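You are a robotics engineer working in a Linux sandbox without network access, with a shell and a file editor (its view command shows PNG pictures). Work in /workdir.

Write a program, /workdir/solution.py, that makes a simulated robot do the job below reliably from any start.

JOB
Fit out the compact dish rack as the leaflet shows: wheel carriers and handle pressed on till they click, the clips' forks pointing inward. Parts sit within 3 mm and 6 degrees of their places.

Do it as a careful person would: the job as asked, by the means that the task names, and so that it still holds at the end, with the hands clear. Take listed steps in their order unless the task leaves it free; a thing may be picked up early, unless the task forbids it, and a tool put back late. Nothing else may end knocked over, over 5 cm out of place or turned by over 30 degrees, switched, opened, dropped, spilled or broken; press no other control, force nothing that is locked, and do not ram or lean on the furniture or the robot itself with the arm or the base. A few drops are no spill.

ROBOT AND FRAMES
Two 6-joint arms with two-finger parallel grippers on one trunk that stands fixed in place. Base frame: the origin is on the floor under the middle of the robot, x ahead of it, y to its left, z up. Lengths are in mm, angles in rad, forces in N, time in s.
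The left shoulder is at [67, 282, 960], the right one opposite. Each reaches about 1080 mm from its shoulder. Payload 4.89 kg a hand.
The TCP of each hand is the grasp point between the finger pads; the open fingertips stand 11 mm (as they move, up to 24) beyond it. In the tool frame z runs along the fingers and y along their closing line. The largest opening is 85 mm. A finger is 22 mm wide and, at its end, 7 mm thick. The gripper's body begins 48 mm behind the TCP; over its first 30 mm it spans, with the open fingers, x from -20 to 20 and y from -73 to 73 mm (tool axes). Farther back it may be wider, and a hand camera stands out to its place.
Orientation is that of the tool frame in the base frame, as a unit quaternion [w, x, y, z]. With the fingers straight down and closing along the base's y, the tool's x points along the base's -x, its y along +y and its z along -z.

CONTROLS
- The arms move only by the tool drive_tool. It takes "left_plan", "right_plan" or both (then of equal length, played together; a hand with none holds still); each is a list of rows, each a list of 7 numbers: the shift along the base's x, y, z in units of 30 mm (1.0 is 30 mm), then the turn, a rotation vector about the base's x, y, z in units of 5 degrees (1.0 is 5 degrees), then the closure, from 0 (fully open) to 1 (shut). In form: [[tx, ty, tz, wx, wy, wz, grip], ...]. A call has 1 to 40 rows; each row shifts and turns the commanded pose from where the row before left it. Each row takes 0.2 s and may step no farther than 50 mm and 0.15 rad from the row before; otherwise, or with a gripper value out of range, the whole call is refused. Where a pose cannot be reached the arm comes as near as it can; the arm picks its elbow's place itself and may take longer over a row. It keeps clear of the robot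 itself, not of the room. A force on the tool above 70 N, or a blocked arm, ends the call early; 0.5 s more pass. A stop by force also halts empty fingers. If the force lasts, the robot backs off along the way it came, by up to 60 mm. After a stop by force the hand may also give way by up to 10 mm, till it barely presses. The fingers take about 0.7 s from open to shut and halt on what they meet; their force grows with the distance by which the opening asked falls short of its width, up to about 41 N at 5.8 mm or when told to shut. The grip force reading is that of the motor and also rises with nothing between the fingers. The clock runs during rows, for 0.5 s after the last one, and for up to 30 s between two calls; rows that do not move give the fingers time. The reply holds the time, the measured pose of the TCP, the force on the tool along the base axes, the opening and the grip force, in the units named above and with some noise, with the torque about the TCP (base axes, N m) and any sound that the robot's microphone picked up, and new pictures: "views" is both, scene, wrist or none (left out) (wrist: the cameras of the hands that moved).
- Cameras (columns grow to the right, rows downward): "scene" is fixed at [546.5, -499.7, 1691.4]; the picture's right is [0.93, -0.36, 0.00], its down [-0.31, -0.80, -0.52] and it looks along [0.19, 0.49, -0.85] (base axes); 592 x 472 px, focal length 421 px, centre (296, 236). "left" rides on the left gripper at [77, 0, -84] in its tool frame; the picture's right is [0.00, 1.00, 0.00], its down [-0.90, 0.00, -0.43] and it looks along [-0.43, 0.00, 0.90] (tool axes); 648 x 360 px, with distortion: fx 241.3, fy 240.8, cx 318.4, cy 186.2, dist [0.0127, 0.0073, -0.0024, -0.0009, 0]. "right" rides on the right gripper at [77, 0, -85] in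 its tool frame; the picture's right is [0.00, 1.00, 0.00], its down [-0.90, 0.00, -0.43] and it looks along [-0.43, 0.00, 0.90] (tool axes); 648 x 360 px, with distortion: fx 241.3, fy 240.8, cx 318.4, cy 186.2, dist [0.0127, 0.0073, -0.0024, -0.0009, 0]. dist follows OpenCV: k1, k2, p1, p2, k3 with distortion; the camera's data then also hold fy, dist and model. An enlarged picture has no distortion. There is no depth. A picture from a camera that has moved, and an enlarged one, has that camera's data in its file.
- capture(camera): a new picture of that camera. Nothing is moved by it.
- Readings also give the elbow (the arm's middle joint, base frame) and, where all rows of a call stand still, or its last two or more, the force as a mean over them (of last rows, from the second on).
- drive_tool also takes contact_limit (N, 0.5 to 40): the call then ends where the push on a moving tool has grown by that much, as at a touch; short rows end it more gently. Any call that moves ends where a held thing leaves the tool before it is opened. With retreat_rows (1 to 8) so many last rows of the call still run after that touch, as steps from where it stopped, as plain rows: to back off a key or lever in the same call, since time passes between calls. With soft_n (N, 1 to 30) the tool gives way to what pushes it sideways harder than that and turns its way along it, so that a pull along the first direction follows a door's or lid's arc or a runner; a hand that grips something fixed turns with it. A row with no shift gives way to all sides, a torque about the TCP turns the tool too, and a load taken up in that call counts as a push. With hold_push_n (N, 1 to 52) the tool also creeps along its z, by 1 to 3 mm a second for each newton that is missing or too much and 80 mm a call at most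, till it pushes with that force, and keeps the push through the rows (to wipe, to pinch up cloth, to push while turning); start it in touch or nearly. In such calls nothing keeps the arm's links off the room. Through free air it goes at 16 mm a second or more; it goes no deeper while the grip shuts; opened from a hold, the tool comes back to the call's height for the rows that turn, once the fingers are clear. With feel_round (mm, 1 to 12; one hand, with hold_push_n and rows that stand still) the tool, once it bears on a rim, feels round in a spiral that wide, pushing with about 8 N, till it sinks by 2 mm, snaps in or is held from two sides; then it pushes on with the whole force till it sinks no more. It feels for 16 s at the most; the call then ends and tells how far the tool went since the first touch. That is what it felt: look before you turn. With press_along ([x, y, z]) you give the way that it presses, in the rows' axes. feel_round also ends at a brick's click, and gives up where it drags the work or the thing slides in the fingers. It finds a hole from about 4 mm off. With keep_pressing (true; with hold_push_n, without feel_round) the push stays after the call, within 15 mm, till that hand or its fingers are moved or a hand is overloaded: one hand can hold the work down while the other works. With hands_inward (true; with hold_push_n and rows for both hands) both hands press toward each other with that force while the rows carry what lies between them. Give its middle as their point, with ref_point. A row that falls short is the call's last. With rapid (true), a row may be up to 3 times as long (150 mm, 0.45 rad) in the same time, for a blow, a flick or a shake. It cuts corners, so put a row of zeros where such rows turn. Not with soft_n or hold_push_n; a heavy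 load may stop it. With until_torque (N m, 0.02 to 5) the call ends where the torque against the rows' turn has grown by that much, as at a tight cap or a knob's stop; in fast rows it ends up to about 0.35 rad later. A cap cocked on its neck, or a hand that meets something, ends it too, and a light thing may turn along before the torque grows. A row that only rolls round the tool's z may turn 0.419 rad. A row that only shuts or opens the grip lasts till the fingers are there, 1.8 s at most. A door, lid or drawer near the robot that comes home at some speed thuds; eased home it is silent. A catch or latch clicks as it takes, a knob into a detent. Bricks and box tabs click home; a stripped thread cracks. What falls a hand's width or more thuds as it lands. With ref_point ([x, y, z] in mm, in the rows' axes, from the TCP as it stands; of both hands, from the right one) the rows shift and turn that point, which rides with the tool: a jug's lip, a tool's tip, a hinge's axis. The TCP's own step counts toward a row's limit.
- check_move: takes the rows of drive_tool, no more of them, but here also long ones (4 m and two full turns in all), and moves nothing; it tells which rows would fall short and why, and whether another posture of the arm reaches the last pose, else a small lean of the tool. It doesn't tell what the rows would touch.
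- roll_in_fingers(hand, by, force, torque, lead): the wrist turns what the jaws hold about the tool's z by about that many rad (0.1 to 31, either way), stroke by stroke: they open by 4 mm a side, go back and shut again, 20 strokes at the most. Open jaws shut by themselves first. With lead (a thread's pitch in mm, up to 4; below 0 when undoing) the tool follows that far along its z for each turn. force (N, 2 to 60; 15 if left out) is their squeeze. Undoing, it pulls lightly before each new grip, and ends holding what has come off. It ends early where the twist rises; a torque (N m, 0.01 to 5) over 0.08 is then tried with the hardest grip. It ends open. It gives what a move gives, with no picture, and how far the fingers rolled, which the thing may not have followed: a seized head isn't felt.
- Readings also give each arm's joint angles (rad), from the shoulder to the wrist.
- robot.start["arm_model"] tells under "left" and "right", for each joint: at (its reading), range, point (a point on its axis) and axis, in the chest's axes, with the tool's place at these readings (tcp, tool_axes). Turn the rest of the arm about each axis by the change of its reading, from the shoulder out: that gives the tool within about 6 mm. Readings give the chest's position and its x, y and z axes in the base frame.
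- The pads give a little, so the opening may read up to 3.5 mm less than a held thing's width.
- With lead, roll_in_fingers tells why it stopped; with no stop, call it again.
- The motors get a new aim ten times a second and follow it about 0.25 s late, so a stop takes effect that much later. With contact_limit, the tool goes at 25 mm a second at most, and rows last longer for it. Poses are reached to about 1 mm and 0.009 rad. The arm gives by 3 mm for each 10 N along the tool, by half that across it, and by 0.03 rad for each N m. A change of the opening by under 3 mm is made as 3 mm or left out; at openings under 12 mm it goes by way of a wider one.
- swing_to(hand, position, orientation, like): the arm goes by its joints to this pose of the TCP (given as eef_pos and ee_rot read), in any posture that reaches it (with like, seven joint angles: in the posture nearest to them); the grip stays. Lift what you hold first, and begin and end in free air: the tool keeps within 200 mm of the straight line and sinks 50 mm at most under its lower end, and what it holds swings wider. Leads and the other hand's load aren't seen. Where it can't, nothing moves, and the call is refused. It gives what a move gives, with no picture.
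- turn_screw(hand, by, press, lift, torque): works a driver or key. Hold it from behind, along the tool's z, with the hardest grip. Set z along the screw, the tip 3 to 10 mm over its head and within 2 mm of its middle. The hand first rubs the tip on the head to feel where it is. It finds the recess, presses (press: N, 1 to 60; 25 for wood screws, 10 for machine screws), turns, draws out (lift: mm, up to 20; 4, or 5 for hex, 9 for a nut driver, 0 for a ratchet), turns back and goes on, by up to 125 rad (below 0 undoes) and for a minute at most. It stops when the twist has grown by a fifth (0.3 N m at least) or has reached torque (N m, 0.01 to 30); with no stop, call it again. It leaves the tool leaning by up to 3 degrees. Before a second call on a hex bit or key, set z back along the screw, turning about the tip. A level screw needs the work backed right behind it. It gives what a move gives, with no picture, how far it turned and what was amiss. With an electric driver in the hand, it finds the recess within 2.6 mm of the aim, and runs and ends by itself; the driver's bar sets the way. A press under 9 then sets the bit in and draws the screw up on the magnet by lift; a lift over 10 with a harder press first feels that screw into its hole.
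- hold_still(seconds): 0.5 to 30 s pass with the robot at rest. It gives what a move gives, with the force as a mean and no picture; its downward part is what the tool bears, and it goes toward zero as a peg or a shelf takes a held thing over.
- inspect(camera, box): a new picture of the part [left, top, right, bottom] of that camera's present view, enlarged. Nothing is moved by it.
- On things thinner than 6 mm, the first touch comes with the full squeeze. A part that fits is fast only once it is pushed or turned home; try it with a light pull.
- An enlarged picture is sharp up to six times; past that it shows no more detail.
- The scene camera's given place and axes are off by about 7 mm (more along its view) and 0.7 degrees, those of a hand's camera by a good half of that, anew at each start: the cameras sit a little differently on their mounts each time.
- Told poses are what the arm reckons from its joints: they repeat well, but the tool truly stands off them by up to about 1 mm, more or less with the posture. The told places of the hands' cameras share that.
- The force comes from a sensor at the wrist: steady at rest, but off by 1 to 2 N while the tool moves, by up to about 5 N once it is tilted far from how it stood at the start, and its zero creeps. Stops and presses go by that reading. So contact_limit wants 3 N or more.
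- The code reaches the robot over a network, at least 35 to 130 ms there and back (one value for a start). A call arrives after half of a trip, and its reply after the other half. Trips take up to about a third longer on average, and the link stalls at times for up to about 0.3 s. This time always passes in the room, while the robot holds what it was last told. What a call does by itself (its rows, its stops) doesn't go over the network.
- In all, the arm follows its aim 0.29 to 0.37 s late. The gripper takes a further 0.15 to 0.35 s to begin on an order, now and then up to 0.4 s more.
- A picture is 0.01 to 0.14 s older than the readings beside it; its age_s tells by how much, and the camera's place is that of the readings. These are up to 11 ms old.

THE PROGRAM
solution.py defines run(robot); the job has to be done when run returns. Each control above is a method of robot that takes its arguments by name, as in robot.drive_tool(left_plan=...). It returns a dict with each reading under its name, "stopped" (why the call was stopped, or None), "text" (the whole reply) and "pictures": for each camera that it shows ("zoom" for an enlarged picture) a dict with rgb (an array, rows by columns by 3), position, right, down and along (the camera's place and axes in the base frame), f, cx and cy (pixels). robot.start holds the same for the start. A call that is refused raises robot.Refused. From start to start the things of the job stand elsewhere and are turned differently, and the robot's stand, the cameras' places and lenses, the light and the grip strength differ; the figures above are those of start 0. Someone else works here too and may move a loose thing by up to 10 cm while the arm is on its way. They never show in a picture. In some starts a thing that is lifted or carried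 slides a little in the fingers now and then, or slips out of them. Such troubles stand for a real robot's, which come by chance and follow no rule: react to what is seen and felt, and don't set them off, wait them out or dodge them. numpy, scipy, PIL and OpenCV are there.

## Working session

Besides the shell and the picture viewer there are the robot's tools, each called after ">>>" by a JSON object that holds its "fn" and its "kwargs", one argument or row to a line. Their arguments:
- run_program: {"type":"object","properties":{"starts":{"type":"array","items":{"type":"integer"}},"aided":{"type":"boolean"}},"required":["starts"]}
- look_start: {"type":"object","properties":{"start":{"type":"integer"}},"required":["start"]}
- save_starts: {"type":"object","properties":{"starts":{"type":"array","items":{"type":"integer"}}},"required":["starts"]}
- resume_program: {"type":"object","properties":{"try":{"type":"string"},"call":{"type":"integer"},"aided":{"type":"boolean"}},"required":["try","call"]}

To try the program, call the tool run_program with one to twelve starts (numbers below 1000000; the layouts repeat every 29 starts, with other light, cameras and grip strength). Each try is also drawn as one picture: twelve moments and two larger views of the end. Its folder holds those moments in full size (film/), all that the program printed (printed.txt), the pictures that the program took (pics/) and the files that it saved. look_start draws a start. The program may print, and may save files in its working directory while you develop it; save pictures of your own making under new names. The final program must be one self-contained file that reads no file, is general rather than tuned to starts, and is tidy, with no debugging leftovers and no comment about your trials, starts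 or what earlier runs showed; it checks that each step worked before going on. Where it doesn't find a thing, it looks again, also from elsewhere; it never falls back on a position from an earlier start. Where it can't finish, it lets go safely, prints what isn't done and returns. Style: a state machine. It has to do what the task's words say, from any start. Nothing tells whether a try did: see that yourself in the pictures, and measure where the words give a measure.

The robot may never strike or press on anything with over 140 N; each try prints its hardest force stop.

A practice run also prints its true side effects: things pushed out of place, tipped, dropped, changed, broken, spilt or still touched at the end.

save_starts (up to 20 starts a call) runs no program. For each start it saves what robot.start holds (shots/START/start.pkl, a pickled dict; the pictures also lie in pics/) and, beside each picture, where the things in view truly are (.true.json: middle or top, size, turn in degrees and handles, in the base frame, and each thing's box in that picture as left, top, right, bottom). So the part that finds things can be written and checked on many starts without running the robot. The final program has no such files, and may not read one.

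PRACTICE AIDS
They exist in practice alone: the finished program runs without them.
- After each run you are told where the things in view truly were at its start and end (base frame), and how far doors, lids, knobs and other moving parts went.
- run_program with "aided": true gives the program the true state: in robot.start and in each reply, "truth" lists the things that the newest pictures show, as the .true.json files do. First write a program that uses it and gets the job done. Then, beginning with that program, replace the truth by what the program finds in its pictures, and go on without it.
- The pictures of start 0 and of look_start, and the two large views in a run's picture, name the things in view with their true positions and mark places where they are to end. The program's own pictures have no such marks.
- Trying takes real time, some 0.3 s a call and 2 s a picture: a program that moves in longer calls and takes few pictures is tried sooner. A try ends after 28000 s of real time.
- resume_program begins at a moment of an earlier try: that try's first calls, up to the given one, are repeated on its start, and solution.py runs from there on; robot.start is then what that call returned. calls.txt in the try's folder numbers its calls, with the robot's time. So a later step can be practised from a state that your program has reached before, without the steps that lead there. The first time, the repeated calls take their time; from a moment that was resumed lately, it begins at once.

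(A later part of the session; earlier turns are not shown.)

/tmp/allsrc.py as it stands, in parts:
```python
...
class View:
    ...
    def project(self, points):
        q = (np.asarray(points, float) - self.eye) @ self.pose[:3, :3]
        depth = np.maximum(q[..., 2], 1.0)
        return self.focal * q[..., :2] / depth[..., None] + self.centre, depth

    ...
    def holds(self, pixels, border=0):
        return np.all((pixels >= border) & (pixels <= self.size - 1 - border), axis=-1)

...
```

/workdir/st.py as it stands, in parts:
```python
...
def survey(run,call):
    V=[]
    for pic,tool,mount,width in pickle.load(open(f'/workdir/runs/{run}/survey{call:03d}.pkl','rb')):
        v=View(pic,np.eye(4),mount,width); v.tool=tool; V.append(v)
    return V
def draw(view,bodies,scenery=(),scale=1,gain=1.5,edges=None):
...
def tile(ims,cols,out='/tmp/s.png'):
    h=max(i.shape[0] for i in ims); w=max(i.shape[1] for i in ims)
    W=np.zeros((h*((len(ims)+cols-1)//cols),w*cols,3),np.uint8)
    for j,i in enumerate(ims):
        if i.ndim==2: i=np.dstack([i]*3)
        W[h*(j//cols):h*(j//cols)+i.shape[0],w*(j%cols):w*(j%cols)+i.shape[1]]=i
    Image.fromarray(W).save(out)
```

>>> {"fn": "run_program", "kwargs": {
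  "starts": [1,4,8,11,12,14],
  "aided": true
}}

```text
start 1: the program ran to its end; ended at 1256 s after 561 calls; force stops 0; side effects: none; picture: runs/021_start1/film.png
truly, at the start (base frame, mm): tine row middle [746.0, 308.0, 772.0], turned 0.0 degrees; tine row middle [803.0, 349.0, 772.0], turned -4.0 degrees; tine row middle [864.0, 324.0, 772.0], turned -1.0 degrees; tine row middle [909.0, 304.0, 772.0], turned 0.0 degrees; tine row middle [1048.0, 313.0, 772.0], turned -136.0 degrees; narrow cutlery basket middle [917.0, -392.0, 777.0], turned -85.0 degrees; basket divider middle [918.0, -239.0, 791.0], turned 4.0 degrees; basket divider middle [920.0, -279.0, 791.0], turned 4.0 degrees; basket divider middle [923.0, -316.0, 791.0], turned 4.0 degrees; stem glass clip middle [671.0, -358.0, 749.0], turned -161.0 degrees; stem glass clip middle [725.0, -427.0, 749.0], turned -111.0 degrees; wheel carrier middle [671.0, -237.0, 750.0], turned 176.0 degrees; wheel carrier middle [748.0, -292.0, 763.0], turned 17.0 degrees; wheel carrier middle [801.0, -268.0, 763.0], turned -5.0 degrees; wheel carrier middle [851.0, -263.0, 763.0], turned 0.0 degrees; rack handle middle [708.0, 284.0, 754.0], turned -90.0 degrees
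truly, at the end (base frame, mm): tine row middle [825.0, -44.0, 800.0], turned 90.0 degrees; tine row middle [824.0, 37.0, 800.0], turned -90.0 degrees; tine row middle [825.0, -3.0, 800.0], turned 90.0 degrees; tine row middle [825.0, 77.0, 800.0], turned 90.0 degrees; tine row middle [824.0, 116.0, 800.0], turned -90.0 degrees; narrow cutlery basket middle [826.0, -116.0, 805.0], turned -90.0 degrees; basket divider middle [779.0, -116.0, 818.0], turned 90.0 degrees; basket divider middle [873.0, -115.0, 818.0], turned -90.0 degrees; basket divider middle [826.0, -116.0, 818.0], turned 90.0 degrees; stem glass clip middle [923.0, 97.0, 853.0], turned -90.0 degrees; stem glass clip middle [923.0, 17.0, 853.0], turned -90.0 degrees; wheel carrier middle [889.0, 176.0, 779.0], turned -89.0 degrees; wheel carrier middle [761.0, -186.0, 780.0], turned 90.0 degrees; wheel carrier middle [889.0, -186.0, 779.0], turned -90.0 degrees; wheel carrier middle [761.0, 176.0, 779.0], turned 90.0 degrees; rack handle middle [707.0, -5.0, 856.0], turned -90.0 degrees
Trouble: the divider slipped out
Trouble: the clip slipped out
The rack is fitted out.

start 4: the program ran to its end; ended at 1273 s after 532 calls; force stops 0; side effects: none; picture: runs/021_start4/film.png
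truly, at the start (base frame, mm): tine row middle [687.0, 392.0, 772.0], turned -16.0 degrees; tine row middle [767.0, 356.0, 772.0], turned 1.0 degrees; tine row middle [818.0, 366.0, 772.0], turned 2.0 degrees; tine row middle [865.0, 353.0, 772.0], turned 2.0 degrees; tine row middle [947.0, 286.0, 772.0], turned -177.0 degrees; narrow cutlery basket middle [871.0, -379.0, 777.0], turned -88.0 degrees; basket divider middle [883.0, -205.0, 791.0], turned -3.0 degrees; basket divider middle [881.0, -245.0, 791.0], turned -3.0 degrees; basket divider middle [880.0, -281.0, 791.0], turned -3.0 degrees; stem glass clip middle [635.0, -322.0, 749.0], turned -75.0 degrees; stem glass clip middle [715.0, -329.0, 749.0], turned -105.0 degrees; wheel carrier middle [670.0, -218.0, 763.0], turned -6.0 degrees; wheel carrier middle [680.0, -425.0, 750.0], turned -90.0 degrees; wheel carrier middle [771.0, -252.0, 750.0], turned -64.0 degrees; wheel carrier middle [601.0, -219.0, 750.0], turned 171.0 degrees; rack handle middle [604.0, 392.0, 749.0], turned -84.0 degrees
truly, at the end (base frame, mm): tine row middle [775.0, 127.0, 800.0], turned -90.0 degrees; tine row middle [776.0, 46.0, 800.0], turned 90.0 degrees; tine row middle [776.0, 87.0, 800.0], turned 90.0 degrees; tine row middle [775.0, 6.0, 800.0], turned 90.0 degrees; tine row middle [776.0, 167.0, 800.0], turned -90.0 degrees; narrow cutlery basket middle [775.0, -66.0, 805.0], turned -90.0 degrees; basket divider middle [822.0, -66.0, 818.0], turned -90.0 degrees; basket divider middle [728.0, -66.0, 818.0], turned 90.0 degrees; basket divider middle [775.0, -66.0, 818.0], turned -90.0 degrees; stem glass clip middle [874.0, 147.0, 853.0], turned -90.0 degrees; stem glass clip middle [822.0, 72.0, 771.0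], turned -88.0 degrees; wheel carrier middle [712.0, 226.0, 779.0], turned -90.0 degrees; wheel carrier middle [839.0, -136.0, 779.0], turned -90.0 degrees; wheel carrier middle [711.0, -136.0, 779.0], turned -90.0 degrees; wheel carrier middle [840.0, 226.0, 779.0], turned -90.0 degrees; rack handle middle [604.0, 392.0, 749.0], turned -84.0 degrees
Trouble: the divider slipped out
Trouble: the clip slipped out
Not done: 1 x clip, 1 x handle

start 8: the program ran to its end; ended at 867 s after 339 calls; force stops 0; side effects: none; picture: runs/021_start8/film.png
truly, at the start (base frame, mm): tine row middle [691.0, 291.0, 772.0], turned 3.0 degrees; tine row middle [740.0, 271.0, 772.0], turned -1.0 degrees; tine row middle [840.0, 275.0, 772.0], turned 3.0 degrees; tine row middle [964.0, 52.0, 772.0], turned 168.0 degrees; tine row middle [1029.0, 274.0, 772.0], turned 121.0 degrees; narrow cutlery basket middle [937.0, -471.0, 777.0], turned -95.0 degrees; basket divider middle [930.0, -293.0, 791.0], turned -8.0 degrees; basket divider middle [925.0, -333.0, 791.0], turned -8.0 degrees; basket divider middle [919.0, -369.0, 791.0], turned -8.0 degrees; stem glass clip middle [784.0, -328.0, 749.0], turned -168.0 degrees; stem glass clip middle [749.0, -428.0, 749.0], turned 30.0 degrees; wheel carrier middle [640.0, -352.0, 763.0], turned 4.0 degrees; wheel carrier middle [708.0, -329.0, 763.0], turned -12.0 degrees; wheel carrier middle [655.0, -477.0, 750.0], turned -93.0 degrees; wheel carrier middle [845.0, -340.0, 763.0], turned 6.0 degrees; rack handle middle [631.0, 221.0, 749.0], turned 101.0 degrees
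truly, at the end (base frame, mm): tine row middle [775.0, -94.0, 800.0], turned 90.0 degrees; tine row middle [775.0, -14.0, 800.0], turned 90.0 degrees; tine row middle [775.0, -54.0, 800.0], turned 90.0 degrees; tine row middle [775.0, 66.0, 800.0], turned 90.0 degrees; tine row middle [775.0, 26.0, 800.0], turned 90.0 degrees; narrow cutlery basket middle [925.0, -418.0, 784.0], turned -93.0 degrees; basket divider middle [931.0, -287.0, 791.0], turned -6.0 degrees; basket divider middle [926.0, -325.0, 791.0], turned -6.0 degrees; basket divider middle [921.0, -364.0, 791.0], turned -6.0 degrees; stem glass clip middle [784.0, -328.0, 749.0], turned -168.0 degrees; stem glass clip middle [749.0, -428.0, 749.0], turned 30.0 degrees; wheel carrier middle [839.0, -236.0, 779.0], turned 90.0 degrees; wheel carrier middle [711.0, -237.0, 779.0], turned -90.0 degrees; wheel carrier middle [839.0, 126.0, 779.0], turned -90.0 degrees; wheel carrier middle [711.0, 125.0, 779.0], turned 90.0 degrees; rack handle middle [631.0, 221.0, 749.0], turned 101.0 degrees
Trouble: the basket slipped out
Not done: 1 x basket, 3 x divider, 2 x clip, 1 x handle

start 11: the program ran to its end; ended at 1066 s after 516 calls; force stops 0; side effects: none; picture: runs/021_start11/film.png
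truly, at the start (base frame, mm): tine row middle [687.0, 323.0, 772.0], turned 1.0 degrees; tine row middle [753.0, 333.0, 772.0], turned -3.0 degrees; tine row middle [867.0, 335.0, 772.0], turned 160.0 degrees; tine row middle [1040.0, 276.0, 772.0], turned 114.0 degrees; tine row middle [963.0, 117.0, 772.0], turned -161.0 degrees; narrow cutlery basket middle [882.0, -415.0, 777.0], turned -88.0 degrees; basket divider middle [934.0, -249.0, 791.0], turned -2.0 degrees; basket divider middle [933.0, -289.0, 791.0], turned -2.0 degrees; basket divider middle [932.0, -326.0, 791.0], turned -2.0 degrees; stem glass clip middle [632.0, -190.0, 749.0], turned 96.0 degrees; stem glass clip middle [717.0, -408.0, 749.0], turned 38.0 degrees; wheel carrier middle [677.0, -271.0, 763.0], turned -9.0 degrees; wheel carrier middle [637.0, -400.0, 750.0], turned -3.0 degrees; wheel carrier middle [743.0, -268.0, 750.0], turned -176.0 degrees; wheel carrier middle [814.0, -310.0, 763.0], turned 8.0 degrees; rack handle middle [635.0, 288.0, 754.0], turned -80.0 degrees
truly, at the end (base frame, mm): tine row middle [776.0, 36.0, 800.0], turned 90.0 degrees; tine row middle [776.0, -4.0, 800.0], turned 90.0 degrees; tine row middle [775.0, -44.0, 800.0], turned 90.0 degrees; tine row middle [776.0, 76.0, 800.0], turned 90.0 degrees; tine row middle [777.0, 116.0, 800.0], turned -90.0 degrees; narrow cutlery basket middle [775.0, -114.0, 805.0], turned -90.0 degrees; basket divider middle [822.0, -114.0, 818.0], turned -90.0 degrees; basket divider middle [728.0, -115.0, 818.0], turned 90.0 degrees; basket divider middle [775.0, -114.0, 818.0], turned 89.0 degrees; stem glass clip middle [874.0, 96.0, 852.0], turned -90.0 degrees; stem glass clip middle [874.0, 16.0, 853.0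], turned -90.0 degrees; wheel carrier middle [711.0, -186.0, 779.0], turned -90.0 degrees; wheel carrier middle [712.0, 176.0, 779.0], turned -91.0 degrees; wheel carrier middle [840.0, 176.0, 779.0], turned -90.0 degrees; wheel carrier middle [839.0, -186.0, 779.0], turned 90.0 degrees; rack handle middle [658.0, -5.0, 856.0], turned -89.0 degrees
Trouble: the basket slipped out
The rack is fitted out.

start 12: the program ran to its end; ended at 1775 s after 736 calls; force stops 1, the hardest at 70 N; side effects: none; picture: runs/021_start12/film.png
truly, at the start (base frame, mm): tine row middle [695.0, 383.0, 772.0], turned 2.0 degrees; tine row middle [798.0, 350.0, 772.0], turned 10.0 degrees; tine row middle [1013.0, 338.0, 772.0], turned -45.0 degrees; tine row middle [881.0, 343.0, 772.0], turned 15.0 degrees; tine row middle [978.0, 141.0, 772.0], turned 170.0 degrees; narrow cutlery basket middle [814.0, -359.0, 777.0], turned 93.0 degrees; basket divider middle [874.0, -197.0, 791.0], turned 5.0 degrees; basket divider middle [877.0, -236.0, 791.0], turned 5.0 degrees; basket divider middle [880.0, -273.0, 791.0], turned 5.0 degrees; stem glass clip middle [635.0, -318.0, 749.0], turned -84.0 degrees; stem glass clip middle [649.0, -373.0, 749.0], turned 128.0 degrees; wheel carrier middle [652.0, -226.0, 763.0], turned 0.0 degrees; wheel carrier middle [702.0, -220.0, 763.0], turned 0.0 degrees; wheel carrier middle [769.0, -214.0, 750.0], turned -174.0 degrees; wheel carrier middle [985.0, -212.0, 750.0], turned 171.0 degrees; rack handle middle [636.0, 416.0, 749.0], turned 77.0 degrees
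truly, at the end (base frame, mm): tine row middle [774.0, 47.0, 800.0], turned 90.0 degrees; tine row middle [775.0, 87.0, 800.0], turned 90.0 degrees; tine row middle [774.0, 127.0, 800.0], turned -90.0 degrees; tine row middle [774.0, 7.0, 800.0], turned 90.0 degrees; tine row middle [774.0, 167.0, 800.0], turned 90.0 degrees; narrow cutlery basket middle [774.0, -65.0, 805.0], turned -90.0 degrees; basket divider middle [727.0, -66.0, 818.0], turned 89.0 degrees; basket divider middle [774.0, -66.0, 818.0], turned 89.0 degrees; basket divider middle [821.0, -66.0, 818.0], turned 90.0 degrees; stem glass clip middle [816.0, 31.0, 769.0], turned 87.0 degrees; stem glass clip middle [872.0, 67.0, 853.0], turned -90.0 degrees; wheel carrier middle [710.0, -136.0, 779.0], turned 90.0 degrees; wheel carrier middle [838.0, -136.0, 779.0], turned 90.0 degrees; wheel carrier middle [710.0, 226.0, 779.0], turned -90.0 degrees; wheel carrier middle [838.0, 226.0, 779.0], turned -90.0 degrees; rack handle middle [636.0, 416.0, 749.0], turned 77.0 degrees
Trouble: the fingers missed the wheel carrier
Trouble: the basket doesn't go onto its seat
Trouble: the clip slipped out
Not done: 1 x clip, 1 x handle

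start 14: the program ran to its end; ended at 1026 s after 419 calls; force stops 0; side effects: none; picture: runs/021_start14/film.png
truly, at the start (base frame, mm): tine row middle [698.0, 382.0, 772.0], turned -1.0 degrees; tine row middle [763.0, 355.0, 772.0], turned 3.0 degrees; tine row middle [809.0, 357.0, 772.0], turned 0.0 degrees; tine row middle [855.0, 368.0, 772.0], turned -4.0 degrees; tine row middle [915.0, 355.0, 772.0], turned 0.0 degrees; narrow cutlery basket middle [904.0, -357.0, 777.0], turned -83.0 degrees; basket divider middle [886.0, -198.0, 791.0], turned -12.0 degrees; basket divider middle [878.0, -237.0, 791.0], turned -12.0 degrees; basket divider middle [870.0, -273.0, 791.0], turned -12.0 degrees; stem glass clip middle [948.0, -113.0, 749.0], turned -2.0 degrees; stem glass clip middle [771.0, -360.0, 749.0], turned 157.0 degrees; wheel carrier middle [624.0, -230.0, 763.0], turned -2.0 degrees; wheel carrier middle [700.0, -261.0, 750.0], turned 177.0 degrees; wheel carrier middle [763.0, -212.0, 763.0], turned 4.0 degrees; wheel carrier middle [803.0, -233.0, 763.0], turned -1.0 degrees; rack handle middle [637.0, 334.0, 749.0], turned -93.0 degrees
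truly, at the end (base frame, mm): tine row middle [775.0, 47.0, 800.0], turned 90.0 degrees; tine row middle [775.0, 7.0, 800.0], turned 90.0 degrees; tine row middle [775.0, 167.0, 800.0], turned 90.0 degrees; tine row middle [775.0, 127.0, 800.0], turned -90.0 degrees; tine row middle [775.0, 87.0, 800.0], turned 90.0 degrees; narrow cutlery basket middle [776.0, -65.0, 805.0], turned -90.0 degrees; basket divider middle [884.0, -187.0, 772.0], turned 1.0 degrees; basket divider middle [776.0, -65.0, 818.0], turned 90.0 degrees; basket divider middle [823.0, -65.0, 818.0], turned 90.0 degrees; stem glass clip middle [948.0, -113.0, 749.0], turned -2.0 degrees; stem glass clip middle [771.0, -360.0, 749.0], turned 157.0 degrees; wheel carrier middle [712.0, 226.0, 779.0], turned 90.0 degrees; wheel carrier middle [840.0, 226.0, 779.0], turned -90.0 degrees; wheel carrier middle [839.0, -136.0, 779.0], turned 90.0 degrees; wheel carrier middle [711.0, -136.0, 779.0], turned 90.0 degrees; rack handle middle [637.0, 334.0, 749.0], turned -93.0 degrees
Trouble: the divider slipped out
Not done: 1 x divider, 2 x clip, 1 x handle
```

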